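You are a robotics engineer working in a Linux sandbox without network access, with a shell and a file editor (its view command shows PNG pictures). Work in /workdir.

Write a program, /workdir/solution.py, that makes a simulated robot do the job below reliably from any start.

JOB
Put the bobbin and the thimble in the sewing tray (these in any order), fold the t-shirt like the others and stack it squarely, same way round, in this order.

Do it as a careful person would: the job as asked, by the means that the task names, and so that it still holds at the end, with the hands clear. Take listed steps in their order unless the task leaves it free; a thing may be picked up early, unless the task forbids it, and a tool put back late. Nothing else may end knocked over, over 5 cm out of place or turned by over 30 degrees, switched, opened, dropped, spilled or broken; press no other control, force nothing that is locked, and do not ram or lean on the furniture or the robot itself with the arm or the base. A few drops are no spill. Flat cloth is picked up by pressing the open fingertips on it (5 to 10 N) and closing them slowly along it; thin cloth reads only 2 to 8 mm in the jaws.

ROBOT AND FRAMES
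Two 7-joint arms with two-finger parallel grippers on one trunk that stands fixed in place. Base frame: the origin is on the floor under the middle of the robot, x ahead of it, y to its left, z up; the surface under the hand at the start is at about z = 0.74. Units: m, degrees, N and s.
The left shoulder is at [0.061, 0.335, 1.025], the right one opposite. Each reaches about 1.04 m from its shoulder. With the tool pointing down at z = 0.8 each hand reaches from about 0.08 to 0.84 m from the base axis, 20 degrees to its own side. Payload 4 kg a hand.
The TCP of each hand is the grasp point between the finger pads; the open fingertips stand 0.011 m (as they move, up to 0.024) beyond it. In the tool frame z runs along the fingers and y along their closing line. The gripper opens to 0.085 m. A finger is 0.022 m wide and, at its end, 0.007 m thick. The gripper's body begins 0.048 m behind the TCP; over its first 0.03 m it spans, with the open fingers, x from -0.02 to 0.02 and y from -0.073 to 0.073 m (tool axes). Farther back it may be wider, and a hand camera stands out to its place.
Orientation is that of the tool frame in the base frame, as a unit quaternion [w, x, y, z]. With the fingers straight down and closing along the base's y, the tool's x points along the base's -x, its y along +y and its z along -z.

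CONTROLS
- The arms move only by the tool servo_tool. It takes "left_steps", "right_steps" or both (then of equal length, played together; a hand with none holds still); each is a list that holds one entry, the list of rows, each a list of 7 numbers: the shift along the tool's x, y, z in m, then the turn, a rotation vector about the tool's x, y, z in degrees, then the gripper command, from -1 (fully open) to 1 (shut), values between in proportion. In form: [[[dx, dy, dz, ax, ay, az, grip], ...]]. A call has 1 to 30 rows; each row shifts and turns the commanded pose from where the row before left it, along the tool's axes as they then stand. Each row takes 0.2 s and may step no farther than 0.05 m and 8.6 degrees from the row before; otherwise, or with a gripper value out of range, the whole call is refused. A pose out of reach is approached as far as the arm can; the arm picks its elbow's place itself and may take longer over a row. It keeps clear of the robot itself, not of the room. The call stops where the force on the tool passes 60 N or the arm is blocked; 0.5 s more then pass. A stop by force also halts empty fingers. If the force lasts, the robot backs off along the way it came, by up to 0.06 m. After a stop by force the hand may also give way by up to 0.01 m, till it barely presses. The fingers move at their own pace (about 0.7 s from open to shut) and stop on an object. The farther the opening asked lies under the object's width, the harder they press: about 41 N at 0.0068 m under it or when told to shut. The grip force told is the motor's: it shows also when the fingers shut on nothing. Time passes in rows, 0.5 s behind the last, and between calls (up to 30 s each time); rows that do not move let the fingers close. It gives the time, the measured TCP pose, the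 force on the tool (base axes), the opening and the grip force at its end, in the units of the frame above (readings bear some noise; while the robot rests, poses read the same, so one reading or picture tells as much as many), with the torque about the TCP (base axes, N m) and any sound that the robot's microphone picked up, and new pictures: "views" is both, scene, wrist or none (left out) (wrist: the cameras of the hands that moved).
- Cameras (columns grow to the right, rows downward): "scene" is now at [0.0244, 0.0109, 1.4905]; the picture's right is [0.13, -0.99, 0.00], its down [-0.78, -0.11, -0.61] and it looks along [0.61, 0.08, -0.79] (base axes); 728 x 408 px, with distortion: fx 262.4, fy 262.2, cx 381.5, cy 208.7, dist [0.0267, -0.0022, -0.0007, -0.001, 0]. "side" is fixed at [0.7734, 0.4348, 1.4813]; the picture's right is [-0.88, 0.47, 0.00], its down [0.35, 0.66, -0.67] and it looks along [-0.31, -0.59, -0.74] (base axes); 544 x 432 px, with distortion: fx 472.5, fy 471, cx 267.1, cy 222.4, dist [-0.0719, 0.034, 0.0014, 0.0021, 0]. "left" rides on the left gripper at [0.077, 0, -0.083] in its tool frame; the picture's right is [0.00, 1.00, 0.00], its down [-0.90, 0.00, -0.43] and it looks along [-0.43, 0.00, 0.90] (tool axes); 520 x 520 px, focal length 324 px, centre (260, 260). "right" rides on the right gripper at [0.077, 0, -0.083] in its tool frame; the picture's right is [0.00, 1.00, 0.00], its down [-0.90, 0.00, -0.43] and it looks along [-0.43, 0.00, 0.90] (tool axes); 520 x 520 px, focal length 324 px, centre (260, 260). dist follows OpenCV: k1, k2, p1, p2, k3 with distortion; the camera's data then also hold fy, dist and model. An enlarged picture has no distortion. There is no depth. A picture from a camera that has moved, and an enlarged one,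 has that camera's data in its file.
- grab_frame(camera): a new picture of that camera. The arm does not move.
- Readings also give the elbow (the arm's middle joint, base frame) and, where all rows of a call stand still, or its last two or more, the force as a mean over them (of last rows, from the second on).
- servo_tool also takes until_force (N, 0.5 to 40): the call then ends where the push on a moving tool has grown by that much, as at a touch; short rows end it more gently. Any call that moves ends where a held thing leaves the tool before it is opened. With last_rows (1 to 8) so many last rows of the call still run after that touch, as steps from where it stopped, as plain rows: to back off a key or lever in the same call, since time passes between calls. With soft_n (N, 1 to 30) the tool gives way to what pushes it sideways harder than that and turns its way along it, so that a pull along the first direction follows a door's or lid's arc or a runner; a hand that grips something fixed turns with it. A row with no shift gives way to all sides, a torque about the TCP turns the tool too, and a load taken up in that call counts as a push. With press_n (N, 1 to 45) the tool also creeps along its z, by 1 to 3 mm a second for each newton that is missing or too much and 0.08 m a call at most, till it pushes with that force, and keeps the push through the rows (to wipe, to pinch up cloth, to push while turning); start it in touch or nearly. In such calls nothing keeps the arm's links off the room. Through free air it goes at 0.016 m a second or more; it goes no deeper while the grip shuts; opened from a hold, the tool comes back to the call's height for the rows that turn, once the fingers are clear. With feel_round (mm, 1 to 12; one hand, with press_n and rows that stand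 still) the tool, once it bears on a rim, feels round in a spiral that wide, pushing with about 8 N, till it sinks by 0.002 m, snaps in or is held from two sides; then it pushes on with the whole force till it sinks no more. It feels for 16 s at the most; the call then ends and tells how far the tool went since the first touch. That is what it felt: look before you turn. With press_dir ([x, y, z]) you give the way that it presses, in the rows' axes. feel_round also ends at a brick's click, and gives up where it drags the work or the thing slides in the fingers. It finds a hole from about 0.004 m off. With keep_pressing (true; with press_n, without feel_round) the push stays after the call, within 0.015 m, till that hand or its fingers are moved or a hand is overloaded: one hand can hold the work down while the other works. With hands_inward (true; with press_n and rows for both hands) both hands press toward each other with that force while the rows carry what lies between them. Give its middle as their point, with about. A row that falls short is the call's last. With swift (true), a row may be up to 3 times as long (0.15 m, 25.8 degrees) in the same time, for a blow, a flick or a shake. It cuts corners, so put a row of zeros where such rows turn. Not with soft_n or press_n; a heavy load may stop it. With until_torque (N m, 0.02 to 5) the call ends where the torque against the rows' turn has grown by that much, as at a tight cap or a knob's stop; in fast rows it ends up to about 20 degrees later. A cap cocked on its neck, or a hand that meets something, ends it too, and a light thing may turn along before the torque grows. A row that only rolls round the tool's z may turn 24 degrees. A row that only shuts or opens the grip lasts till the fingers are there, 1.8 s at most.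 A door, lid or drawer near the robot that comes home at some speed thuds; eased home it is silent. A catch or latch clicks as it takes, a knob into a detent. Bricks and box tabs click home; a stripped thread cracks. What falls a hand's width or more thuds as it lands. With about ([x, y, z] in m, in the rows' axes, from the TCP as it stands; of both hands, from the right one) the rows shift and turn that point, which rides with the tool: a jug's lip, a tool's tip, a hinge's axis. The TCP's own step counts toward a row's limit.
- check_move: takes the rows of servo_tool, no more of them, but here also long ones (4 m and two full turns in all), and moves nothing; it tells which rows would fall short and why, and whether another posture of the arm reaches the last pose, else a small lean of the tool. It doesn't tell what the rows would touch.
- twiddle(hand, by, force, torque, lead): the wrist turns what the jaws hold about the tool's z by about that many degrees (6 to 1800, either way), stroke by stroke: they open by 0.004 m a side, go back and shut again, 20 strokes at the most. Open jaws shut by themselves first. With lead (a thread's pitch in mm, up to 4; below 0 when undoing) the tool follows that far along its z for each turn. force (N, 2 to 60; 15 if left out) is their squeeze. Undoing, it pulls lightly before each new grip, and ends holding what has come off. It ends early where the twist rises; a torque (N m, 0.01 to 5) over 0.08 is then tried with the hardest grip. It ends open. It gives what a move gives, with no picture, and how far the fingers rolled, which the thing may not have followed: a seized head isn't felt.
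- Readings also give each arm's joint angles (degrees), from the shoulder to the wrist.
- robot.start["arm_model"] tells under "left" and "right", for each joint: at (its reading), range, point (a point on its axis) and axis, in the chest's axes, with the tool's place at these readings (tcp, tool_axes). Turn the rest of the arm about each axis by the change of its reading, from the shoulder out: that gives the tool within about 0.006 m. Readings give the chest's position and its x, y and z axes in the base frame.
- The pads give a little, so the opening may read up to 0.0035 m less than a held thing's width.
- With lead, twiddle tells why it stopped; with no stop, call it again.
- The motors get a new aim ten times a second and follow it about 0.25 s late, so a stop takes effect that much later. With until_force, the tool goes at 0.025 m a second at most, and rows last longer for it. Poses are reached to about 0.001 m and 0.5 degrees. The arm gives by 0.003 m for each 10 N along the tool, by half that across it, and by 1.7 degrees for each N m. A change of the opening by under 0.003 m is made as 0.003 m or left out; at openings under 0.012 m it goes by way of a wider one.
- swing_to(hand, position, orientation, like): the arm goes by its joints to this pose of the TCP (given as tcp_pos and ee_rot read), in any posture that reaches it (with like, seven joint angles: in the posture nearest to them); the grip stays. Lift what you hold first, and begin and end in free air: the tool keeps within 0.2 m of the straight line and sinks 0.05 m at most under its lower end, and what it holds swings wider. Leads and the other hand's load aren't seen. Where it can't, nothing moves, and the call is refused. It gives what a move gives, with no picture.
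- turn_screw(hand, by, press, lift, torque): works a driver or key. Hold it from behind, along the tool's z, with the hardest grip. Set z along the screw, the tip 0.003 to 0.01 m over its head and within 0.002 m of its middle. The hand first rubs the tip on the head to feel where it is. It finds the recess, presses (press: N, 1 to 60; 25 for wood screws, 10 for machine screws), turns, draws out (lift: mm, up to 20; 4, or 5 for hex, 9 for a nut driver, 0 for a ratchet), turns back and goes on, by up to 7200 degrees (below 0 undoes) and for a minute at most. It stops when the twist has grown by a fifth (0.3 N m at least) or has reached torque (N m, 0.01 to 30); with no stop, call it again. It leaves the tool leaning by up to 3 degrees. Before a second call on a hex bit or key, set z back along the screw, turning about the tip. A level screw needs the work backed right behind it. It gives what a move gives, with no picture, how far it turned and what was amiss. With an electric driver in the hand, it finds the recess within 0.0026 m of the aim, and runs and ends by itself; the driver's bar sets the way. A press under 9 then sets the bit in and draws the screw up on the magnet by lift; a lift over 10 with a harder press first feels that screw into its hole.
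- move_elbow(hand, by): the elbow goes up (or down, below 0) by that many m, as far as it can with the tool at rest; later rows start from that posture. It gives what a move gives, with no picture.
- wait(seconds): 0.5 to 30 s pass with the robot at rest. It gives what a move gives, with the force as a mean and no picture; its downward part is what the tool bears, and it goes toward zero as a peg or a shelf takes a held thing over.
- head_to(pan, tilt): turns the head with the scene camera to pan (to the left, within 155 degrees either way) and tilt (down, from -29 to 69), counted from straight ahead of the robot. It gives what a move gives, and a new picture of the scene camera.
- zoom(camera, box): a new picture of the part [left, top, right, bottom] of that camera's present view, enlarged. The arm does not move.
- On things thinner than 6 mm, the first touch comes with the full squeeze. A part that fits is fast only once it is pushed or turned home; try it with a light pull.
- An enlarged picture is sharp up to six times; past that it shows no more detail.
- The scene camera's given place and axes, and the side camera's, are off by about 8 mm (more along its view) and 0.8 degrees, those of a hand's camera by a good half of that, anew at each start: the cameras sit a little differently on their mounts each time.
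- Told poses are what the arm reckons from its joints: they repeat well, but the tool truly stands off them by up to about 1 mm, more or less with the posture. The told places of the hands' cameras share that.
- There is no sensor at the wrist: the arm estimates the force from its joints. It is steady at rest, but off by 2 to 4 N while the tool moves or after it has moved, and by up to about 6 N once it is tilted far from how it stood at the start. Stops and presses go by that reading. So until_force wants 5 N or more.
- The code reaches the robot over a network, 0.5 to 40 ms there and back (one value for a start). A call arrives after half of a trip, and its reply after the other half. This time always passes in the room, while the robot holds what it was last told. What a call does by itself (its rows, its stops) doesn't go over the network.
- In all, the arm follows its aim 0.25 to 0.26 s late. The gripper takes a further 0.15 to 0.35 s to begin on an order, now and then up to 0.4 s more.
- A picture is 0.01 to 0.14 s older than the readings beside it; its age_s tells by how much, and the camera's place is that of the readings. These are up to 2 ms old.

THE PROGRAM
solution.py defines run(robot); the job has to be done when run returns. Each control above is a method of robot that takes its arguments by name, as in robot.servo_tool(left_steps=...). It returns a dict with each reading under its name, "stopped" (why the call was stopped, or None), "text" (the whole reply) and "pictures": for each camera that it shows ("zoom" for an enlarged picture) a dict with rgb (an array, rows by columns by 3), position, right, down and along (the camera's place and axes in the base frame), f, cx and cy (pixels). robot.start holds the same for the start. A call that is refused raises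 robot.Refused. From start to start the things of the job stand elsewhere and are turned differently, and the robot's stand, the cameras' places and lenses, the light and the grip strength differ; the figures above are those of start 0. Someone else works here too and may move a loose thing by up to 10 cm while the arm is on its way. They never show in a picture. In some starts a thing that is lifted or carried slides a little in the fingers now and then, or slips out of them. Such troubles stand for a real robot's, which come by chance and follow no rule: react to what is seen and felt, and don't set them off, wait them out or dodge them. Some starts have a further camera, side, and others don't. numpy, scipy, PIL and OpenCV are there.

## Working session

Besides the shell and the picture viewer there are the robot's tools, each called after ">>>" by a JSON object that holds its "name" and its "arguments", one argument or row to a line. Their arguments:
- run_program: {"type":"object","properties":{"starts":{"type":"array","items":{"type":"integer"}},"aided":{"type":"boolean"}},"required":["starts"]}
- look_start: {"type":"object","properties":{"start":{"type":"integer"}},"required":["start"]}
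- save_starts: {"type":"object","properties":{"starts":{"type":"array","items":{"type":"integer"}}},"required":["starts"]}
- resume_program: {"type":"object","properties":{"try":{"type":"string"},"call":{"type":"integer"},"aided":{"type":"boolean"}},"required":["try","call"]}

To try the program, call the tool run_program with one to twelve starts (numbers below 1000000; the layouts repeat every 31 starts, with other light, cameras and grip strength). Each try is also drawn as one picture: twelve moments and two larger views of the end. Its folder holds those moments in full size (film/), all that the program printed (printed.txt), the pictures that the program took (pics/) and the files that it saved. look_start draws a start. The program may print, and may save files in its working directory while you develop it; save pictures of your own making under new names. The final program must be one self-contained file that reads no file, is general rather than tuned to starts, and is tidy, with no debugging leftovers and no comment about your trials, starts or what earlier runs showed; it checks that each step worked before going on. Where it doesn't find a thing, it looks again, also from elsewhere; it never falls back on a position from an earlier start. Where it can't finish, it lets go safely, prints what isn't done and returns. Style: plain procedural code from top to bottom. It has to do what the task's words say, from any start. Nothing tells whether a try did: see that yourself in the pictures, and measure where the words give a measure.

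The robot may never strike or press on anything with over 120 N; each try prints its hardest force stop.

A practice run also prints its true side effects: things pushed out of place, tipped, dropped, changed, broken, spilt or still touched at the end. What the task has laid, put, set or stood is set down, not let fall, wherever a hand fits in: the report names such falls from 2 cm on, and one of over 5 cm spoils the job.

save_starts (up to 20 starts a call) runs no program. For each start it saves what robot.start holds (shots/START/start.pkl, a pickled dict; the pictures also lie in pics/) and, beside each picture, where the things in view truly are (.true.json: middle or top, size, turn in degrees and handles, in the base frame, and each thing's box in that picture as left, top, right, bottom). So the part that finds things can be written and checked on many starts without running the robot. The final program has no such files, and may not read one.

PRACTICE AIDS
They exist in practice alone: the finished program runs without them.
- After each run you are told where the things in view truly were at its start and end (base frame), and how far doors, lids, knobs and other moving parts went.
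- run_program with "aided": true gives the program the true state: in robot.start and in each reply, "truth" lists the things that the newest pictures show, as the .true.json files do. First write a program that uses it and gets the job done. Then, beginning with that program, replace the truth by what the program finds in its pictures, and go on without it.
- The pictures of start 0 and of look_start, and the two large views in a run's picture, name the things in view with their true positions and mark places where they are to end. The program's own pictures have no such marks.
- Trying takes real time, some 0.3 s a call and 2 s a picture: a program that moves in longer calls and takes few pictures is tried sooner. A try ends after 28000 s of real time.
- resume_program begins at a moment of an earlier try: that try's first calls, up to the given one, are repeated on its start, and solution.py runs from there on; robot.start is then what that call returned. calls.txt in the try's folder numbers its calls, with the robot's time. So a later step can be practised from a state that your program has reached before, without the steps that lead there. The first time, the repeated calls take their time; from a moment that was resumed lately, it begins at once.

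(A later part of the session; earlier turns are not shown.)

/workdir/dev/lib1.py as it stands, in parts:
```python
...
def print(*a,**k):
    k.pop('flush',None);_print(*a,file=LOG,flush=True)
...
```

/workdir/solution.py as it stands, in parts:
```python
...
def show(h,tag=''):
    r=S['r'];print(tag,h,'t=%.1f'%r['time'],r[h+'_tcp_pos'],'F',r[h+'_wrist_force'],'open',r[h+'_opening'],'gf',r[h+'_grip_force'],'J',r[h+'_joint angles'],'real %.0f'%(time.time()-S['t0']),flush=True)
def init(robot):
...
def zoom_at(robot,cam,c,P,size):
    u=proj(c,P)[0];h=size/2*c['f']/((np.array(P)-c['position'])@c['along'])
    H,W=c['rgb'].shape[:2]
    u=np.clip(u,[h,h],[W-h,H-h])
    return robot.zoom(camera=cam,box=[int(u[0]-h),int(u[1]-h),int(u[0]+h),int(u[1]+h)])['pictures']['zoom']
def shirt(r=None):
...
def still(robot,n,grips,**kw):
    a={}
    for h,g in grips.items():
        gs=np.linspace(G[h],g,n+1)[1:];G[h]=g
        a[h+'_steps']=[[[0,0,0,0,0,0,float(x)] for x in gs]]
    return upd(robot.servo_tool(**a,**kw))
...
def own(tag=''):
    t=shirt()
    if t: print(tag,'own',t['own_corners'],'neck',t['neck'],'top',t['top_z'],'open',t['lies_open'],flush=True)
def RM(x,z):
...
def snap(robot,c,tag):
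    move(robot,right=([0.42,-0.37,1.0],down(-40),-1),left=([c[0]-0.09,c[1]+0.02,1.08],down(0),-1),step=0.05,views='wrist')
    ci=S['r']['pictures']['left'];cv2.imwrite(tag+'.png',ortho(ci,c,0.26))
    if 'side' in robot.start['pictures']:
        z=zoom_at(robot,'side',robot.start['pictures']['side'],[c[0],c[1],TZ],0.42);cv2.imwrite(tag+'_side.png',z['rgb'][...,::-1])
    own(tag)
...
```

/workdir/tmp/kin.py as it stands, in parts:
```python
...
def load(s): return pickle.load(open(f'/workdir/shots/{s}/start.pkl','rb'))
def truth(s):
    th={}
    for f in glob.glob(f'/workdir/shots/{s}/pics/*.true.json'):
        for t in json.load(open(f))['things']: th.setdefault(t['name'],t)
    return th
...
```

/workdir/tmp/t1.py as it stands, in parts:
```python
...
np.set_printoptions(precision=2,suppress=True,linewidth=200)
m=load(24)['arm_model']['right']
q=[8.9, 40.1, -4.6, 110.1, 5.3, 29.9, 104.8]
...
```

```bash
mkdir -p /workdir/src && cd /workdir && cat > src/a_base.py <<'EOF'
import numpy as np
import cv2
from scipy import ndimage
from scipy.optimize import least_squares, minimize
from scipy.spatial.transform import Rotation

HANDS = ("left", "right")
TABLE_Z = 0.74
TIP = 0.024                  # shut fingertips beyond the TCP
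SHUT = 1.0
STRAIGHT_DOWN = np.diag([-1.0, 1.0, -1.0])

state = {}


class GiveUp(Exception):
    """A step failed and there is no way left to put it right."""


# ---------------------------------------------------------------- geometry

def heading(degrees):
    a = np.radians(degrees)
    return np.stack([np.cos(a), np.sin(a)], -1)


def bearing(v):
    v = np.asarray(v)
    return np.degrees(np.arctan2(v[..., 1], v[..., 0]))


def wrap(degrees, period=360.0):
    return (degrees + period / 2) % period - period / 2


def norm(v):
    return np.linalg.norm(v, axis=-1)


def at_height(xy, height):
    """The point that far above the table."""
    xy = np.asarray(xy, float)
    return np.concatenate([xy[..., :2], np.broadcast_to(TABLE_Z + np.asarray(height, float), xy.shape[:-1])[..., None]], -1)


def turn(vector):
    """Rotation matrices from rotation vectors (radians)."""
    vector = np.asarray(vector, float)
    return Rotation.from_rotvec(vector.reshape(-1, 3)).as_matrix().reshape(vector.shape[:-1] + (3, 3))


def turn_of(matrix):
    return Rotation.from_matrix(matrix.reshape(-1, 3, 3)).as_rotvec().reshape(matrix.shape[:-2] + (3,))


def tool_axes(yaw, lean=(0.0, 0.0)):
    """Fingers down, turned by yaw, then tipped by the level vector lean (degrees) toward where it points."""
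    yaw, lean = np.radians(yaw), np.radians(lean)
    tilt = np.stack([lean[..., 1], -lean[..., 0], 0 * lean[..., 0]], -1)
    return turn(tilt) @ turn(np.multiply.outer(yaw, [0.0, 0.0, 1.0])) @ STRAIGHT_DOWN


def grip_for(opening):
    return float(np.clip(1 - 2 * opening / 0.085, -1, 1))


def tip_beyond_tcp(opening):
    return float(np.sqrt(0.05713 ** 2 - (opening / 2 - 0.0049) ** 2)) - 0.0325


# ---------------------------------------------------------------- arm model

def chain(hand, joints):
    """Joint points, joint axes, TCP and tool axes for an array of joint readings."""
    model = state["model"][hand]
    angles = np.radians(joints - model["at"])
    rot = np.broadcast_to(np.eye(3), angles.shape[:-1] + (3, 3))
    shift = np.zeros(angles.shape[:-1] + (3,)) + state["chest"]
    points, axes = [], []
    for i in range(7):
        point, axis = model["point"][i], model["axis"][i]
        points.append(rot @ point + shift)
        axes.append(rot @ axis)
        k = np.cross(np.eye(3), axis)
        a = angles[..., i, None, None]
        rot = rot @ (np.eye(3) + np.sin(a) * k + (1 - np.cos(a)) * (k @ k))
        shift = points[-1] - rot @ point
    return np.stack(points, -2), np.stack(axes, -2), rot @ model["tcp"] + shift, rot @ model["tool_axes"].T


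def follow(hand, joints, places, axes):
    """The joints along ways of poses (way, step, ...), moving as little as they can, as the arm does."""
    q = np.broadcast_to(joints, (len(places), 7)).astype(float)
    track = []
    for step in range(places.shape[1]):
        for _ in range(2):
            points, directions, tcp, rot = chain(hand, q)
            jacobian = np.concatenate([np.cross(directions, tcp[:, None] - points), directions], -1)
            off = axes[:, step] @ rot.transpose(0, 2, 1)
            twist = np.stack([off[:, 2, 1] - off[:, 1, 2], off[:, 0, 2] - off[:, 2, 0], off[:, 1, 0] - off[:, 0, 1]], -1)
            error = np.concatenate([places[:, step] - tcp, twist / 2], -1)
            weights = np.linalg.solve(jacobian.transpose(0, 2, 1) @ jacobian + 1e-4 * np.eye(6), error[..., None])
            q = q + np.clip(np.degrees(jacobian @ weights)[..., 0], -25, 25)
        track.append(q)
    return np.stack(track, 1)
EOF
cat > tmp/t2.py <<'EOF'
import pickle,time
exec(open('/workdir/src/a_base.py').read())
st=pickle.load(open('/workdir/shots/24/start.pkl','rb'))
state['model']={h:{k:np.array(v,float) for k,v in m.items()} for h,m in st['arm_model'].items()}
for h in HANDS: state['model'][h]['axis']/=norm(state['model'][h]['axis'])[:,None]
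state['chest']=np.array(st['chest position'])
np.set_printoptions(precision=1,suppress=True,linewidth=200)
def way(p0,R0,p1,R1,n):
    f=np.linspace(0,1,n+1)[1:]
    return p0+(p1-p0)*f[:,None],R0@turn(turn_of(R0.T@R1)*f[:,None])
h='right';q=np.array([0,20,0,90,0,70,90.])
_,_,p0,R0=chain(h,q);print(p0*1000,R0)
for x in (0.2,0.25,0.3,0.35,0.4,0.7,0.75,0.8,0.85,0.9,0.95):
  out=[]
  for ln in(-45,-30,-15,0,15,30,45):
    R=tool_axes(-90.,np.array([ln,0.]));p=np.array([x,-0.335,0.74])-R[:,2]*TIP
    P,A=way(p0,R0,p,R,20);Q=follow(h,q,P[None],A[None])[0,-1]
    e=norm(chain(h,Q)[2]-p)
    out.append('%4d/%4d%s'%(Q[3],Q[5],' ' if e<0.003 else '!'))
  print(x,*out)
t=time.time();follow(h,q,np.repeat(P[None],500,0),np.repeat(A[None],500,0));print(time.time()-t)
t=time.time();follow(h,q,P[None],A[None]);print(time.time()-t)
EOF
python3 tmp/t2.py; python3 - <<'EOF'
import sys;sys.path.insert(0,'/workdir/tmp')
from kin import *
for s in range(31):
    t=truth(s);h=t.get('upright holder');tr=t['sewing tray'];p=t['folded baby t-shirt'];o=np.array(t['baby t-shirt']['own_corners'])
    if h is None: print(s,'no holder');continue
    hx,hy=h['centre'][:2]
    print('%2d front %.2f wall %.2f tray (%.2f %.2f %d) pile (%.2f %.2f %d) own1 (%.2f %.2f) own2 (%.2f %.2f) bob (%.2f %.2f) thi (%.2f %.2f)'%(s,hx-0.21,hy-0.79,*tr['centre'][:2],tr['yaw'],*p['centre'][:2],p['yaw']+90,*o[1,:2],*o[2,:2],*t['bobbin']['centre'][:2],*t['thimble']['centre'][:2]))
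EOF
```

```text
[ 499.3 -328.7 1003.2] [[-0.  1. -0.]
 [ 1.  0. -0.]
 [-0. -0. -1.]]
0.2  119/  53   133/  35   147/  14   163/ -17   179/ -64!  174/ -65!  168/  11!
0.25  110/  61   124/  43   138/  22   153/  -4   174/ -65   182/ -72!  178/ -77!
0.3  100/  69   114/  50   129/  29   144/   4   161/ -33   172/ -78!  173/ -75!
0.35   89/  76   104/  57   120/  36   135/  12   151/ -20   170/ -82   165/-114!
0.4   77/  84    94/  64   110/  42   126/  18   142/ -11   158/ -54   173/-133 
0.7    3/ 124!  -18/ 140!   17/  98    59/  60    83/  30   101/   0   114/ -31 
0.75   22/ 109!   -4/ 122!   19/  90!   40/  70    70/  37    90/   6   104/ -24 
0.8   14/ 111!    9/ 110!    3/ 107!  -10/  99!   54/  46    78/  14    94/ -16 
0.85   15/ 107!    4/ 116!    7/ 104!  -12/ 106!   33/  58    64/  22    82/  -8 
0.9   22/ 106!   -4/ 120!  -17/ 121!   18/  82!    4/  75!   47/  32    69/   0 
0.95   -6/ 125!   10/  99!   19/  93!  -16/ 111!    1/  83!   21/  48    54/   9 
0.05721569061279297
0.010169744491577148Traceback (most recent call last):
  File "<stdin>", line 4, in <module>
KeyError: 'folded baby t-shirt'
```

```bash
cd /workdir && python3 - <<'EOF'
import sys;sys.path.insert(0,'/workdir/tmp')
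from kin import *
for s in range(31):
    t=truth(s);h=t.get('upright holder');tr=t['sewing tray'];p=t.get('folded baby t-shirt',{'centre':[0,0],'yaw':-90});o=np.array(t['baby t-shirt']['own_corners'])
    hx,hy=h['centre'][:2]
    print('%2d front %.2f wall %.2f tray (%.2f %.2f %d) pile (%.2f %.2f %d) own1 (%.2f %.2f) own2 (%.2f %.2f) bob (%.2f %.2f) thi (%.2f %.2f)'%(s,hx-0.21,hy-0.79,*tr['centre'][:2],tr['yaw'],*p['centre'][:2],p['yaw']+90,*o[1,:2],*o[2,:2],*t['bobbin']['centre'][:2],*t['thimble']['centre'][:2]))
EOF
```

```text
 0 front 0.40 wall -0.50 tray (0.63 0.14 0) pile (0.00 0.00 0) own1 (0.62 -0.15) own2 (0.73 -0.02) bob (0.54 -0.03) thi (0.50 0.03)
 1 front 0.30 wall -0.50 tray (0.53 0.14 0) pile (0.51 -0.35 24) own1 (0.48 -0.10) own2 (0.56 0.05) bob (0.41 -0.06) thi (0.45 -0.01)
 2 front 0.20 wall -0.50 tray (0.43 0.14 0) pile (0.50 -0.36 4) own1 (0.45 -0.18) own2 (0.54 -0.03) bob (0.35 -0.08) thi (0.37 -0.29)
 3 front 0.20 wall -0.50 tray (0.43 0.14 0) pile (0.49 -0.35 -3) own1 (0.39 -0.22) own2 (0.48 -0.07) bob (0.31 0.01) thi (0.29 -0.13)
 4 front 0.40 wall -0.55 tray (0.63 0.09 0) pile (0.61 -0.39 -22) own1 (0.60 -0.20) own2 (0.71 -0.08) bob (0.61 -0.09) thi (0.52 0.01)
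 5 front 0.25 wall -0.55 tray (0.48 0.09 0) pile (0.60 -0.38 3) own1 (0.51 -0.27) own2 (0.52 -0.10) bob (0.39 -0.16) thi (0.39 -0.31)
 6 front 0.40 wall -0.60 tray (0.63 0.04 0) pile (0.78 -0.46 14) own1 (0.61 -0.29) own2 (0.71 -0.15) bob (0.61 -0.17) thi (0.42 -0.24)
 7 front 0.35 wall -0.55 tray (0.58 0.09 0) pile (0.56 -0.40 15) own1 (0.48 -0.15) own2 (0.61 -0.04) bob (0.43 -0.23) thi (0.41 -0.08)
 8 front 0.45 wall -0.60 tray (0.68 0.04 0) pile (0.70 -0.45 -2) own1 (0.66 -0.28) own2 (0.72 -0.12) bob (0.56 -0.22) thi (0.67 -0.13)
 9 front 0.35 wall -0.50 tray (0.58 0.14 0) pile (0.62 -0.40 2) own1 (0.59 -0.10) own2 (0.70 0.02) bob (0.46 0.01) thi (0.54 -0.22)
10 front 0.35 wall -0.75 tray (0.53 -0.16 96) pile (0.65 -0.60 34) own1 (0.52 -0.47) own2 (0.55 -0.30) bob (0.40 -0.15) thi (0.47 -0.42)
11 front 0.30 wall -0.50 tray (0.53 0.14 0) pile (0.57 -0.33 -27) own1 (0.44 -0.16) own2 (0.53 -0.01) bob (0.38 -0.12) thi (0.39 0.05)
12 front 0.40 wall -0.60 tray (0.63 0.04 0) pile (0.63 -0.42 -17) own1 (0.57 -0.29) own2 (0.62 -0.13) bob (0.57 -0.12) thi (0.45 -0.12)
13 front 0.20 wall -0.50 tray (0.30 0.02 178) pile (0.48 -0.37 17) own1 (0.41 -0.17) own2 (0.52 -0.04) bob (0.26 -0.18) thi (0.34 -0.13)
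14 front 0.09 wall -0.08 tray (0.47 0.38 -43) pile (0.00 0.00 0) own1 (0.60 0.37) own2 (0.56 0.53) bob (0.55 0.23) thi (0.52 0.54)
15 front 0.40 wall -0.60 tray (0.49 0.01 69) pile (0.00 0.00 0) own1 (0.55 -0.25) own2 (0.65 -0.12) bob (0.53 -0.15) thi (0.57 -0.20)
16 front 0.35 wall -0.65 tray (0.58 -0.01 0) pile (0.54 -0.50 26) own1 (0.60 -0.35) own2 (0.64 -0.18) bob (0.51 -0.16) thi (0.40 -0.14)
17 front 0.30 wall -0.50 tray (0.53 0.14 0) pile (0.65 -0.33 28) own1 (0.46 -0.18) own2 (0.55 -0.04) bob (0.43 0.02) thi (0.35 -0.01)
18 front 0.30 wall -0.55 tray (0.46 0.06 -146) pile (0.54 -0.39 -10) own1 (0.52 -0.23) own2 (0.58 -0.07) bob (0.45 -0.22) thi (0.48 -0.11)
19 front 0.25 wall -0.55 tray (0.48 0.09 0) pile (0.45 -0.44 -2) own1 (0.46 -0.23) own2 (0.55 -0.09) bob (0.47 -0.07) thi (0.31 0.01)
20 front 0.25 wall -0.55 tray (0.48 0.09 0) pile (0.45 -0.39 15) own1 (0.45 -0.19) own2 (0.52 -0.04) bob (0.32 -0.24) thi (0.45 -0.15)
21 front 0.25 wall -0.55 tray (0.48 0.09 0) pile (0.53 -0.38 -26) own1 (0.46 -0.21) own2 (0.60 -0.10) bob (0.37 -0.02) thi (0.29 -0.21)
22 front 0.40 wall -0.60 tray (0.63 0.04 0) pile (0.56 -0.45 28) own1 (0.64 -0.26) own2 (0.77 -0.15) bob (0.50 -0.21) thi (0.49 -0.04)
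23 front 0.40 wall -0.55 tray (0.51 0.07 -19) pile (0.67 -0.40 -31) own1 (0.64 -0.27) own2 (0.70 -0.12) bob (0.51 -0.07) thi (0.44 -0.17)
24 front 0.25 wall -0.55 tray (0.48 0.09 0) pile (0.62 -0.42 5) own1 (0.47 -0.24) own2 (0.52 -0.08) bob (0.53 -0.02) thi (0.28 -0.13)
25 front 0.40 wall -0.50 tray (0.63 0.14 0) pile (0.58 -0.34 24) own1 (0.61 -0.19) own2 (0.68 -0.03) bob (0.51 0.11) thi (0.56 -0.16)
26 front 0.30 wall -0.50 tray (0.53 0.14 0) pile (0.51 -0.34 39) own1 (0.53 -0.14) own2 (0.57 0.03) bob (0.39 0.11) thi (0.53 0.03)
27 front 0.40 wall -0.50 tray (0.63 0.14 0) pile (0.65 -0.34 -13) own1 (0.63 -0.20) own2 (0.71 -0.06) bob (0.45 -0.04) thi (0.57 -0.01)
28 front 0.25 wall -0.65 tray (0.48 -0.01 0) pile (0.59 -0.49 -21) own1 (0.47 -0.24) own2 (0.60 -0.14) bob (0.44 -0.13) thi (0.32 -0.24)
29 front 0.30 wall -0.50 tray (0.53 0.14 0) pile (0.60 -0.31 -8) own1 (0.43 -0.15) own2 (0.56 -0.04) bob (0.42 -0.18) thi (0.38 0.05)
30 front 0.40 wall -0.50 tray (0.52 0.06 -86) pile (0.70 -0.35 11) own1 (0.54 -0.21) own2 (0.62 -0.06) bob (0.57 -0.07) thi (0.43 0.12)
```

```bash
cd /workdir && cat >> src/a_base.py <<'EOF'


# A "spot" is a hand's pose as six numbers: the shut fingertips' x, y, z, then yaw and lean as in tool_axes.

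def spot(xy, height, yaw, lean=(0.0, 0.0)):
    return np.array([xy[0], xy[1], TABLE_Z + height, yaw, lean[0], lean[1]], float)


def poses_of(spots):
    axes = tool_axes(spots[..., 3], spots[..., 4:6])
    return spots[..., :3] - TIP * axes[..., 2], axes


def between(a, b, steps):
    """Even steps from a (left out) to b; a and b may be arrays of spots."""
    share = np.arange(1, steps + 1)[:, None] / steps
    return a[..., None, :] + (b - a)[..., None, :] * share


# Balls round the gripper, its camera and the wrist: x, y, z in the tool frame and radius.
HAND_BALLS = np.array([[0, 0, 0.008, 0.016], [0, 0.022, -0.04, 0.026], [0, -0.022, -0.04, 0.026],
                       [0, 0.028, -0.082, 0.032], [0, -0.028, -0.082, 0.032], [0.078, 0, -0.092, 0.032],
                       [0, 0, -0.13, 0.047], [0, 0, -0.19, 0.048], [0, 0, -0.25, 0.048], [0, 0, -0.31, 0.056]])
ARM_RADII = np.array([0.05, 0.05, 0.052, 0.072, 0.06, 0.055, 0.052])
RADII = np.concatenate([HAND_BALLS[:, 3], ARM_RADII])


def balls(hand, joints):
    """The middles of the balls that wrap the arm; their sizes are RADII."""
    points, _, tcp, rot = chain(hand, joints)
    shoulder, elbow, wrist = points[..., 1, :], points[..., 3, :], points[..., 5, :]
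    arm = [wrist + (elbow - wrist) * k for k in (0.25, 0.5, 0.75, 1.0)]
    arm += [elbow + (shoulder - elbow) * k for k in (0.2, 0.4, 0.6)]
    return np.concatenate([tcp[..., None, :] + HAND_BALLS[:, :3] @ np.swapaxes(rot, -1, -2), np.stack(arm, -2)], -2)


def margins(hand, joints, spots):
    """How much room the joints and the arm keep along ways of spots (way, step, 6): one figure a way, in cm or
    in steps of 4 degrees, below 0 where the way is not safe. Also gives the joints along the ways."""
    places, axes = poses_of(spots)
    track = follow(hand, joints, places, axes)
    low, high = state["model"][hand]["range"].T
    spare = np.minimum(track - low - [10, 10, 10, 22, 10, 8, 14], high - track - [10, 10, 10, 5, 10, 8, 14]).min((1, 2)) / 4
    missed = norm(chain(hand, track)[2] - places).max(1)
    return np.minimum(np.where(missed < 0.004, spare, -5.0), room_gap(balls(hand, track)).min(1) * 100), track


def room_gap(middles):
    """The least gap between an arm's balls and the walls, the table top and the tall things on it."""
    gaps = [(middles[..., 1:, 2] - TABLE_Z - RADII[1:] - 0.003).min(-1) * 4]
    for normal, offset in state["walls"]:
        gaps.append((middles[..., :2] @ normal - offset - RADII - 0.012).min(-1))
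    if "heights" in state:
        gaps.append(obstacle_gap(middles))
    return np.min(gaps, 0)


def arms_gap(left_joints, right_joints):
    a, b = balls("left", left_joints), balls("right", right_joints)
    return (norm(a[..., :, None, :] - b[..., None, :, :]) - RADII[:, None] - RADII).min((-1, -2))


def safety(ways, joints=None):
    """The least margin of ways {hand: (way, step, 6)} played together; a hand with none holds still."""
    joints = joints or {hand: joints_of(hand) for hand in HANDS}
    least, tracks = np.inf, {}
    for hand in HANDS:
        if hand in ways:
            margin, tracks[hand] = margins(hand, joints[hand], ways[hand])
            least = np.minimum(least, margin)
        else:
            tracks[hand] = joints[hand][..., None, :]
    gap = arms_gap(tracks["left"], tracks["right"]).min(-1)
    return np.minimum(least, (gap - 0.004) * 200), {hand: tracks[hand][..., -1, :] for hand in HANDS}


# ---------------------------------------------------------------- motion

def note(reply):
    state["now"] = reply
    return reply


def joints_of(hand):
    return np.array(state["now"][hand + "_joint angles"], float)


def opening(hand):
    return state["now"][hand + "_opening"]


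def pose(hand):
    w, x, y, z = state["now"][hand + "_ee_rot"]
    return np.array(state["now"][hand + "_tcp_pos"], float), Rotation.from_quat([x, y, z, w]).as_matrix()


def shoulder(hand):
    return state["chest"][:2] + state["model"][hand]["point"][0][:2]


def middle_yaw(hand, xy):
    """The yaw at which the wrist's roll is in the middle of its range."""
    return bearing(np.asarray(xy)[..., :2] - shoulder(hand)) + (180 if hand == "left" else -180)


def here(hand):
    place, axes = pose(hand)
    along = axes[:, 2]
    lean = np.degrees(np.arccos(np.clip(-along[2], -1, 1))) * along[:2] / max(norm(along[:2]), 1e-9)
    yaw = bearing(-(tool_axes(0.0, lean) @ STRAIGHT_DOWN).T @ axes[:, 0])
    tip = place + TIP * along
    guess = middle_yaw(hand, tip) + joints_of(hand)[6] * (-1 if hand == "left" else 1)
    return np.array([*tip, guess + wrap(yaw - guess), *lean])


def spread(goals, step=0.044, least=1):
    """Ways from the present spots through the goals {hand: spots}, in steps that a row can make."""
    corners = {hand: np.vstack([here(hand), goal]) for hand, goal in goals.items()}
    legs = np.array([np.diff(c, axis=0) for c in corners.values()])
    turning = np.hypot(legs[..., 3], norm(legs[..., 4:6])) + 0.25 * np.minimum(abs(legs[..., 3]), norm(legs[..., 4:6]))
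    counts = np.maximum(np.ceil(np.maximum(norm(legs[..., :3]) / step, turning / 8.0).max(0) - 1e-6), least).astype(int)
    return {hand: np.vstack([between(c[i], c[i + 1], n) for i, n in enumerate(counts)]) for hand, c in corners.items()}


def play(robot, ways, **options):
    """Runs the ways, with each hand's grip as last set."""
    steps = {}
    for hand, way in ways.items():
        place, axes = pose(hand)
        places, turns = poses_of(way)
        before, turns_before = np.vstack([place, places[:-1]]), np.concatenate([axes[None], turns[:-1]])
        shift = np.einsum("nji,nj->ni", turns_before, places - before)
        twist = np.degrees(turn_of(turns_before.transpose(0, 2, 1) @ turns))
        steps[hand] = np.c_[shift, twist, np.full(len(way), state["grip"][hand])].tolist()
    count = len(next(iter(ways.values())))
    for first in range(0, count, 30):
        given = {key: value for key, value in options.items() if key != "views" or first + 30 >= count}
        reply = note(robot.servo_tool(**{hand + "_steps": [rows[first:first + 30]] for hand, rows in steps.items()}, **given))
        if reply["stopped"]:
            break
    return reply


def hold_still(robot, openings, rows=1, **options):
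    """Rows that only set the fingers of these hands; an opening of 0 shuts them."""
    for hand, width in openings.items():
        state["grip"][hand] = grip_for(width)
    steps = {hand + "_steps": [[[0, 0, 0, 0, 0, 0, state["grip"][hand]]] * rows] for hand in openings}
    return note(robot.servo_tool(**steps, **options))


def begin(robot):
    start = note(robot.start)
    state["chest"] = np.array(start["chest position"], float)
    state["model"] = {hand: {key: np.array(value, float) for key, value in start["arm_model"][hand].items()} for hand in HANDS}
    for model in state["model"].values():
        model["axis"] /= norm(model["axis"])[:, None]
    state["grip"] = {hand: -1.0 for hand in HANDS}
    state["walls"] = []
EOF
cat > dev/x0.py <<'EOF'

# ======== experiment helpers
import time,os,pickle,sys,traceback
LOG=open('log.txt','w') if not os.environ.get('DRY') else sys.stdout
np.set_printoptions(precision=3,suppress=True,linewidth=200)
def log(*a): print(*a,file=LOG,flush=True)
VAR={258.6:0,305.5:1,298.8:2,258.7:3,296.9:4,303.3:5,278.3:6,256.9:7,318.1:8,301.4:9,298.1:10,248.9:11}
U=heading
def thing(n,r=None):
    for t in (r or state['now']).get('truth',[]):
        if t['name']==n: return t
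def own(tag=''):
    t=thing('baby t-shirt')
    if t: log(tag,'t=%.0f own'%state['now']['time'],t['own_corners'],'neck',t['neck'],'top',t['top_z'],'open',t['lies_open'])
def show(h,tag=''):
    r=state['now'];log(tag,h,'t=%.1f'%r['time'],here(h),'F',r[h+'_wrist_force'],'open',r[h+'_opening'],'gf',r[h+'_grip_force'],'J',r[h+'_joint angles'])
def move(robot,step=0.044,least=1,grip=None,**kw):
    goals={h:kw.pop(h) for h in HANDS if h in kw}
    ways=spread(goals,step,least)
    for h,w in (grip or {}).items(): state['grip'][h]=grip_for(w)
    m,q=safety({h:w[None] for h,w in ways.items()})
    if m[0]<0:
        det={}
        for h,w in ways.items():
            mm,tr=margins(h,joints_of(h),w[None]);det[h]=(mm.round(1),room_gap(balls(h,tr)).min().round(3),tr[0].min(0).round(),tr[0].max(0).round())
        log('UNSAFE line',traceback.extract_stack()[-2].line[:70],m,det)
    r=play(robot,ways,**kw)
    if r['stopped']: log('STOP',r['stopped'])
    for h in ways:
        e=abs(joints_of(h)-q[h][0]).max()
        if e>12: log('JOINTS differ',h,joints_of(h),q[h][0].round())
    return r
def solve(h,s):
    az=bearing(s[:2]-shoulder(h));k=1 if h=='right' else 1
    q=np.array([az*(-1 if h=='left' else 1)*JS[h],20,0,90,0,70,0.]);return q
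def home(robot,h,s):
    # posture with the elbow straight up
    q0=np.array([bearing(s[:2]-shoulder(h))*(1 if h=='right' else -1),20,0,90,0,70,(s[3]-middle_yaw(h,s))*(1 if h=='right' else -1)])
    p,R=poses_of(s);q=follow(h,q0,np.repeat(p[None,None],6,1),np.repeat(R[None,None],6,1))[0,-1]
    x,y,z,w=Rotation.from_matrix(R).as_quat()
    note(robot.swing_to(hand=h,position=p.tolist(),orientation=[w,x,y,z],like=q.tolist()));log('home',h,q.round(),joints_of(h))
def xbegin(robot):
    begin(robot);state['t0']=time.time()
    for h in HANDS: state['grip'][h]=1.0 if opening(h)<0.012 else grip_for(opening(h))
    ho=thing('upright holder',robot.start);hx,hy=ho['centre'][:2] if ho else (0.462,0.24)
    state['walls']=[(np.array([0,1.]),hy-0.79),(np.array([-1.,0]),-(hx+0.44))]
def proj(c,P):
    d=np.atleast_2d(P)-c['position'];z=d@c['along'];x=d@c['right']/z;y=d@c['down']/z
    if 'dist' in c:
        k1,k2,p1,p2,k3=c['dist'];r2=x*x+y*y;k=1+k1*r2+k2*r2*r2+k3*r2**3
        x,y=x*k+2*p1*x*y+p2*(r2+2*x*x),y*k+p1*(r2+2*y*y)+2*p2*x*y
    return np.c_[c['cx']+c['f']*x,c['cy']+c.get('fy',c['f'])*y]
def zoom_at(robot,cam,c,P,size):
    u=proj(c,P)[0];h=size/2*c['f']/((np.array(P)-c['position'])@c['along'])
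    H,W=c['rgb'].shape[:2]
    u=np.clip(u,[h,h],[W-h,H-h])
    return robot.zoom(camera=cam,box=[int(u[0]-h),int(u[1]-h),int(u[0]+h),int(u[1]+h)])['pictures']['zoom']
def ortho(ci,c,r,res=0.001,z=0.748):
    xs=np.arange(c[0]+r,c[0]-r,-res);ys=np.arange(c[1]+r,c[1]-r,-res)
    X,Y=np.meshgrid(xs,ys,indexing='ij')
    u=proj(ci,np.c_[X.ravel(),Y.ravel(),np.full(X.size,z)]).astype(np.float32)
    im=cv2.remap(ci['rgb'][...,::-1].copy(),u[:,0].reshape(X.shape),u[:,1].reshape(X.shape),cv2.INTER_LINEAR)
    for k in range(10,im.shape[0],50):
        for j in range(10,im.shape[0],50): cv2.circle(im,(k,j),1,(255,0,0),-1)
    return im
def side(robot,tag,c,size=0.42,z=0.76):
    if os.environ.get('DRY'): return
    if 'side' not in state: state['side']=robot.start['pictures'].get('side') or robot.grab_frame(camera='side')['pictures']['side']
    cv2.imwrite(tag+'_side.png',zoom_at(robot,'side',state['side'],[c[0],c[1],z],size)['rgb'][...,::-1])
def snap(robot,c,tag,h=0.30,r=0.26):
    move(robot,right=spot([0.40,-0.36],0.22,-75),left=spot([c[0]-0.05,c[1]+0.02],h,10),grip={'left':0.085},views='wrist')
    if os.environ.get('DRY'): return
    cv2.imwrite(tag+'.png',ortho(state['now']['pictures']['left'],c,r));side(robot,tag,c);own(tag)
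def small_parts(robot,h='left'):
    st=robot.start;tr=np.array(thing('sewing tray',st)['centre'])
    for n,off,z in(('bobbin',0.028,0.012),('thimble',-0.028,0.006)):
        c=np.array(thing(n,st)['centre']);t=tr[:2]+[off,0]
        move(robot,grip={h:0.05},**{h:[spot(c,0.1,10),spot(c,z,10)]})
        hold_still(robot,{h:0})
        if opening(h)<0.01: move(robot,**{h:spot(c,0.1,10)});continue
        move(robot,**{h:[spot(c,0.1,10),spot(t,0.1,10),spot(t,z+0.006,10)]})
        hold_still(robot,{h:0.045});move(robot,**{h:spot(t,0.13,10)})
def back(s,d):
    s=s.copy();s[:3]-=d*tool_axes(s[3],s[4:6])[:,2];return s
def pinch(robot,T,w=0.02,force=7,high=0.07,views=None):
    move(robot,grip={h:w for h in T},**{h:[back(s,high),back(s,0.03),back(s,0.006)] for h,s in T.items()})
    hold_still(robot,{h:w for h in T},2,press_n=force,**({'views':views} if views else {}))
    hold_still(robot,{h:0 for h in T},press_n=force)
    for h in T: show(h,'closed')
def release(robot,hs,w=0.022,up=0.08):
    hold_still(robot,{h:w for h in hs})
    move(robot,step=0.03,**{h:here(h)+[0,0,up,0,0,0] for h in hs})
def frame(c,a): return lambda t,s:np.array(c)+(s-0.16)*U(a)+t*U(a-90)
def heapframe(robot):
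    o=np.array(thing('baby t-shirt',robot.start)['own_corners']);e=o[2,:2]-o[1,:2];e/=np.linalg.norm(e)
    M=np.array([e,[-e[1],e[0]]]).T
    return (lambda a,b:o[1,:2]+M@[a,b]),np.degrees(np.arctan2(e[1],e[0]))
def arc(s0,s1,hk,n,add=0.0):
    f=np.arange(1,n+1)/n;e=(1-np.cos(np.pi*f))/2
    w=s0+(s1-s0)*f[:,None];w[:,:2]=s0[:2]+(s1-s0)[:2]*e[:,None]
    w[:,2]+=(hk*norm((s1-s0)[:2])/2+add)*np.sin(np.pi*f);return w
def run(robot):
    try: experiment(robot)
    except Exception: log(traceback.format_exc());print('EXC')
    log('end',state['now']['time'],'real',time.time()-state['t0'])
EOF
cat > tmp/dry.py <<'EOF'
import sys,os,pickle,copy,json,glob
os.environ['DRY']='1'
exec(open('/workdir/solution.py').read())
sys.path.insert(0,'/workdir/tmp')
import kin
class Fake:
    class Refused(Exception): pass
    def __init__(s,n):
        s.start=kin.load(n);s.start['truth']=list(kin.truth(n).values());s.r={k:v for k,v in s.start.items()}
    def set(s,h,q):
        _,_,p,R=chain(h,q);x,y,z,w=Rotation.from_matrix(R).as_quat()
        s.r=dict(s.r);s.r[h+'_joint angles']=q.round(1).tolist();s.r[h+'_tcp_pos']=p;s.r[h+'_ee_rot']=[w,x,y,z]
    def swing_to(s,hand,position,orientation,like): s.set(hand,np.array(like));return s.r
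    def servo_tool(s,**k):
        for h in HANDS:
            if h+'_steps' not in k: continue
            p,R=pose(h);P=[];A=[]
            for row in k[h+'_steps'][0]:
                row=np.array(row)
                if norm(row[:3])>0.05 or norm(row[3:6])>8.6: raise s.Refused(str(row))
                p=p+R@row[:3];R=R@turn(np.radians(row[3:6]));P.append(p);A.append(R)
            s.set(h,follow(h,joints_of(h),np.array(P+P[-1:])[None],np.array(A+A[-1:])[None])[0,-1]);s.r[h+'_opening']=max(0.011,(1-row[6])*0.0425)
        s.r['time']+=0.5+0.2*len(P);s.r['stopped']=None
        return s.r
for n in sys.argv[1:]:
    state.clear();run(Fake(int(n)))
EOF
cat > dev/e2.py <<'EOF'
def experiment(robot):
    xbegin(robot)
    v=VAR[robot.start['pictures']['scene']['f']]
    H,hy=heapframe(robot)
    log('variant',v)
    home(robot,'right',spot([0.42,-0.33],0.28,-75))
    home(robot,'left',spot([0.45,0.1],0.28,10))
    small_parts(robot)
    yl=hy+13-90;yr=hy-39-90
    pinch(robot,{'left':spot(H(0.168,0.011)+0.010*U(hy-77)+0.006*U(hy+190),0,yl,8*U(yl))})
    move(robot,left=here('left')+[0,0.01,0.02,0,-8,-15],step=0.02)
    pinch(robot,{'right':spot(H(0.002,0.003)+0.006*U(hy-39)+0.010*U(hy-129),0,yr)})
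    move(robot,right=spot([0.47,-0.25],0.19,-35),left=spot([0.5,-0.04],0.19,0))
    a=78;c=np.array([0.455,-0.135]);F=frame(c,a)
    gp={'left':(-0.189,0.240),'right':(-0.109,0.008)};yaws={'left':5,'right':-25}
    ends={h:F(*gp[h]) for h in gp}
    dr=[180,180,175,175,180,180,175,175,180,180][v]
    shape=[1.6,1.0,1.6,1.0,2.2,1.6,1.6,1.3,1.3,1.6][v];D=0.47;Hh=0.385
    d=U(dr)
    def at(s): return {h:spot(ends[h]-d*D*(1-s),0.012+Hh*(1-s)**shape,yaws[h],[40-55*s,0]) for h in ends}
    move(robot,**at(0));hold_still(robot,{h:0 for h in HANDS},2)
    n=22
    move(robot,**{h:[at((i+1)/n)[h] for i in range(n)] for h in ends},views='scene');own('laid');side(robot,'s0',c)
    for h in ends: show(h)
    f=[0.078,0.078,0.07,0.07,0.07,0.062,0.062,0.07,0.07,0.07][v]
    hk=[0.7,0.9,0.7,0.9,0.5,0.7,0.9,0.7,0.7,0.7][v]
    t1=[-20,-20,-20,-20,-20,-20,-20,0,-35,-20][v]
    z1=([0.012]*9+[0.003])[v]
    move(robot,**{h:arc(here(h),spot(F(-2*f-gp[h][0],gp[h][1]),z1,yaws[h],t1*U(a-90)),hk,14) for h in ends})
    side(robot,'s1h',c)
    release(robot,HANDS);snap(robot,c,'s1')
    o=np.array(thing('baby t-shirt')['own_corners'])[:,:2]
    if os.environ.get('DRY'): o=np.array([F(0.119,0),0*c,0*c,F(0.2,0.243)])
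    T={'left':spot(o[3]+0.010*U(a+90-30)+0.006*U(a+150),0,a-90+10,15*U(a-80)),'right':spot(o[0]+0.008*U(a+90)+0.010*U(a),0,a-90-15)}
    pinch(robot,T)
    r={'left':0.189-f,'right':0.111-f}
    move(robot,**{h:arc(here(h),spot(here(h)[:2]+2*r[h]*U(a+90),z1+0.004,T[h][3],t1*U(a+90)*0.7),hk,14) for h in T})
    side(robot,'s2h',c)
    release(robot,HANDS);snap(robot,c,'s2')
EOF
cat src/a_base.py dev/x0.py dev/e2.py > solution.py; python3 tmp/dry.py 24 303 2>&1 | cut -c1-330
```

```text
variant 0
home right [ -0.   8.  -0.  98.   0.  74. 105.] [ -0.5   8.   -0.3  98.3   0.   73.7 105.2]
home left [ 30.  20.   0.  82.  -0.  78. 140.] [ 30.5  20.2   0.2  81.9  -0.1  77.8 139.7]
closed left t=18.1 [ 0.522 -0.081  0.746 -6.193  7.953 -0.863] F [0.0, 0.0, 0.0] open 0.011 gf 0.0 J [43.5, 53.5, -1.2, 75.9, 8.4, 44.6, 136.3]
closed right t=22.9 [  0.477  -0.238   0.746 -58.193   0.      0.   ] F [0.0, 0.0, 0.0] open 0.011 gf 0.0 J [9.4, 39.6, -4.1, 109.9, 5.1, 30.7, 104.9]
laid t=32 own [[0.618, -0.208, 0.775], [0.469, -0.236, 0.742], [0.524, -0.078, 0.741], [0.634, -0.188, 0.767]] neck [0.628, -0.203, 0.742] top 0.81 open 0.25
 left t=32.5 [  0.287  -0.017   0.752   5.    -15.      0.   ] F [0.0, 0.0, 0.0] open 0.011 gf 0.0 J [38.3, 44.4, -14.6, 101.5, -1.8, 44.8, 126.6]
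 right t=32.5 [  0.317  -0.261   0.752 -25.    -15.      0.   ] F [0.0, 0.0, 0.0] open 0.011 gf 0.0 J [-0.0, 36.4, -15.2, 124.4, 9.5, 35.3, 133.0]
closed left t=43.8 [ 0.655 -0.093  0.746 -2.    14.991 -0.523] F [0.0, 0.0, 0.0] open 0.011 gf 0.0 J [37.7, 64.3, -4.6, 52.3, 16.7, 52.5, 133.8]
closed right t=43.8 [  0.532  -0.305   0.746 -27.      0.     -0.   ] F [0.0, 0.0, 0.0] open 0.011 gf 0.0 J [-5.8, 44.1, -13.4, 100.3, 15.4, 37.4, 136.7]
end 50.8 real 0.3774380683898926
variant 9
home right [ -0.   8.  -0.  98.   0.  74. 105.] [ -0.5   7.9  -0.3  98.3   0.   73.7 105.2]
home left [ 30.  20.   0.  82.  -0.  78. 140.] [ 30.5  20.2   0.2  81.9  -0.1  77.9 139.7]
closed left t=18.1 [ 0.522 -0.082  0.746 -6.081  7.955 -0.847] F [0.0, 0.0, 0.0] open 0.011 gf 0.0 J [43.7, 53.5, -1.1, 75.8, 8.3, 44.7, 136.2]
closed right t=22.9 [  0.477  -0.239   0.746 -58.081   0.      0.   ] F [0.0, 0.0, 0.0] open 0.011 gf 0.0 J [9.2, 39.5, -4.1, 109.9, 5.1, 30.7, 105.1]
laid t=32 own [[0.618, -0.208, 0.775], [0.469, -0.237, 0.742], [0.524, -0.078, 0.741], [0.634, -0.188, 0.767]] neck [0.628, -0.203, 0.742] top 0.81 open 0.25
 left t=32.5 [  0.287  -0.017   0.752   5.    -15.      0.   ] F [0.0, 0.0, 0.0] open 0.011 gf 0.0 J [38.4, 44.4, -14.5, 101.5, -1.8, 44.8, 126.7]
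 right t=32.5 [  0.317  -0.261   0.752 -25.    -15.      0.   ] F [0.0, 0.0, 0.0] open 0.011 gf 0.0 J [-0.0, 36.4, -15.2, 124.4, 9.5, 35.3, 133.0]
closed left t=43.8 [ 0.655 -0.093  0.746 -2.    14.991 -0.523] F [0.0, 0.0, 0.0] open 0.011 gf 0.0 J [37.7, 64.3, -4.5, 52.3, 16.6, 52.5, 133.8]
closed right t=43.8 [  0.532  -0.305   0.746 -27.      0.     -0.   ] F [0.0, 0.0, 0.0] open 0.011 gf 0.0 J [-5.6, 44.0, -13.1, 100.3, 15.1, 37.4, 137.0]
end 50.8 real 0.3767251968383789
```

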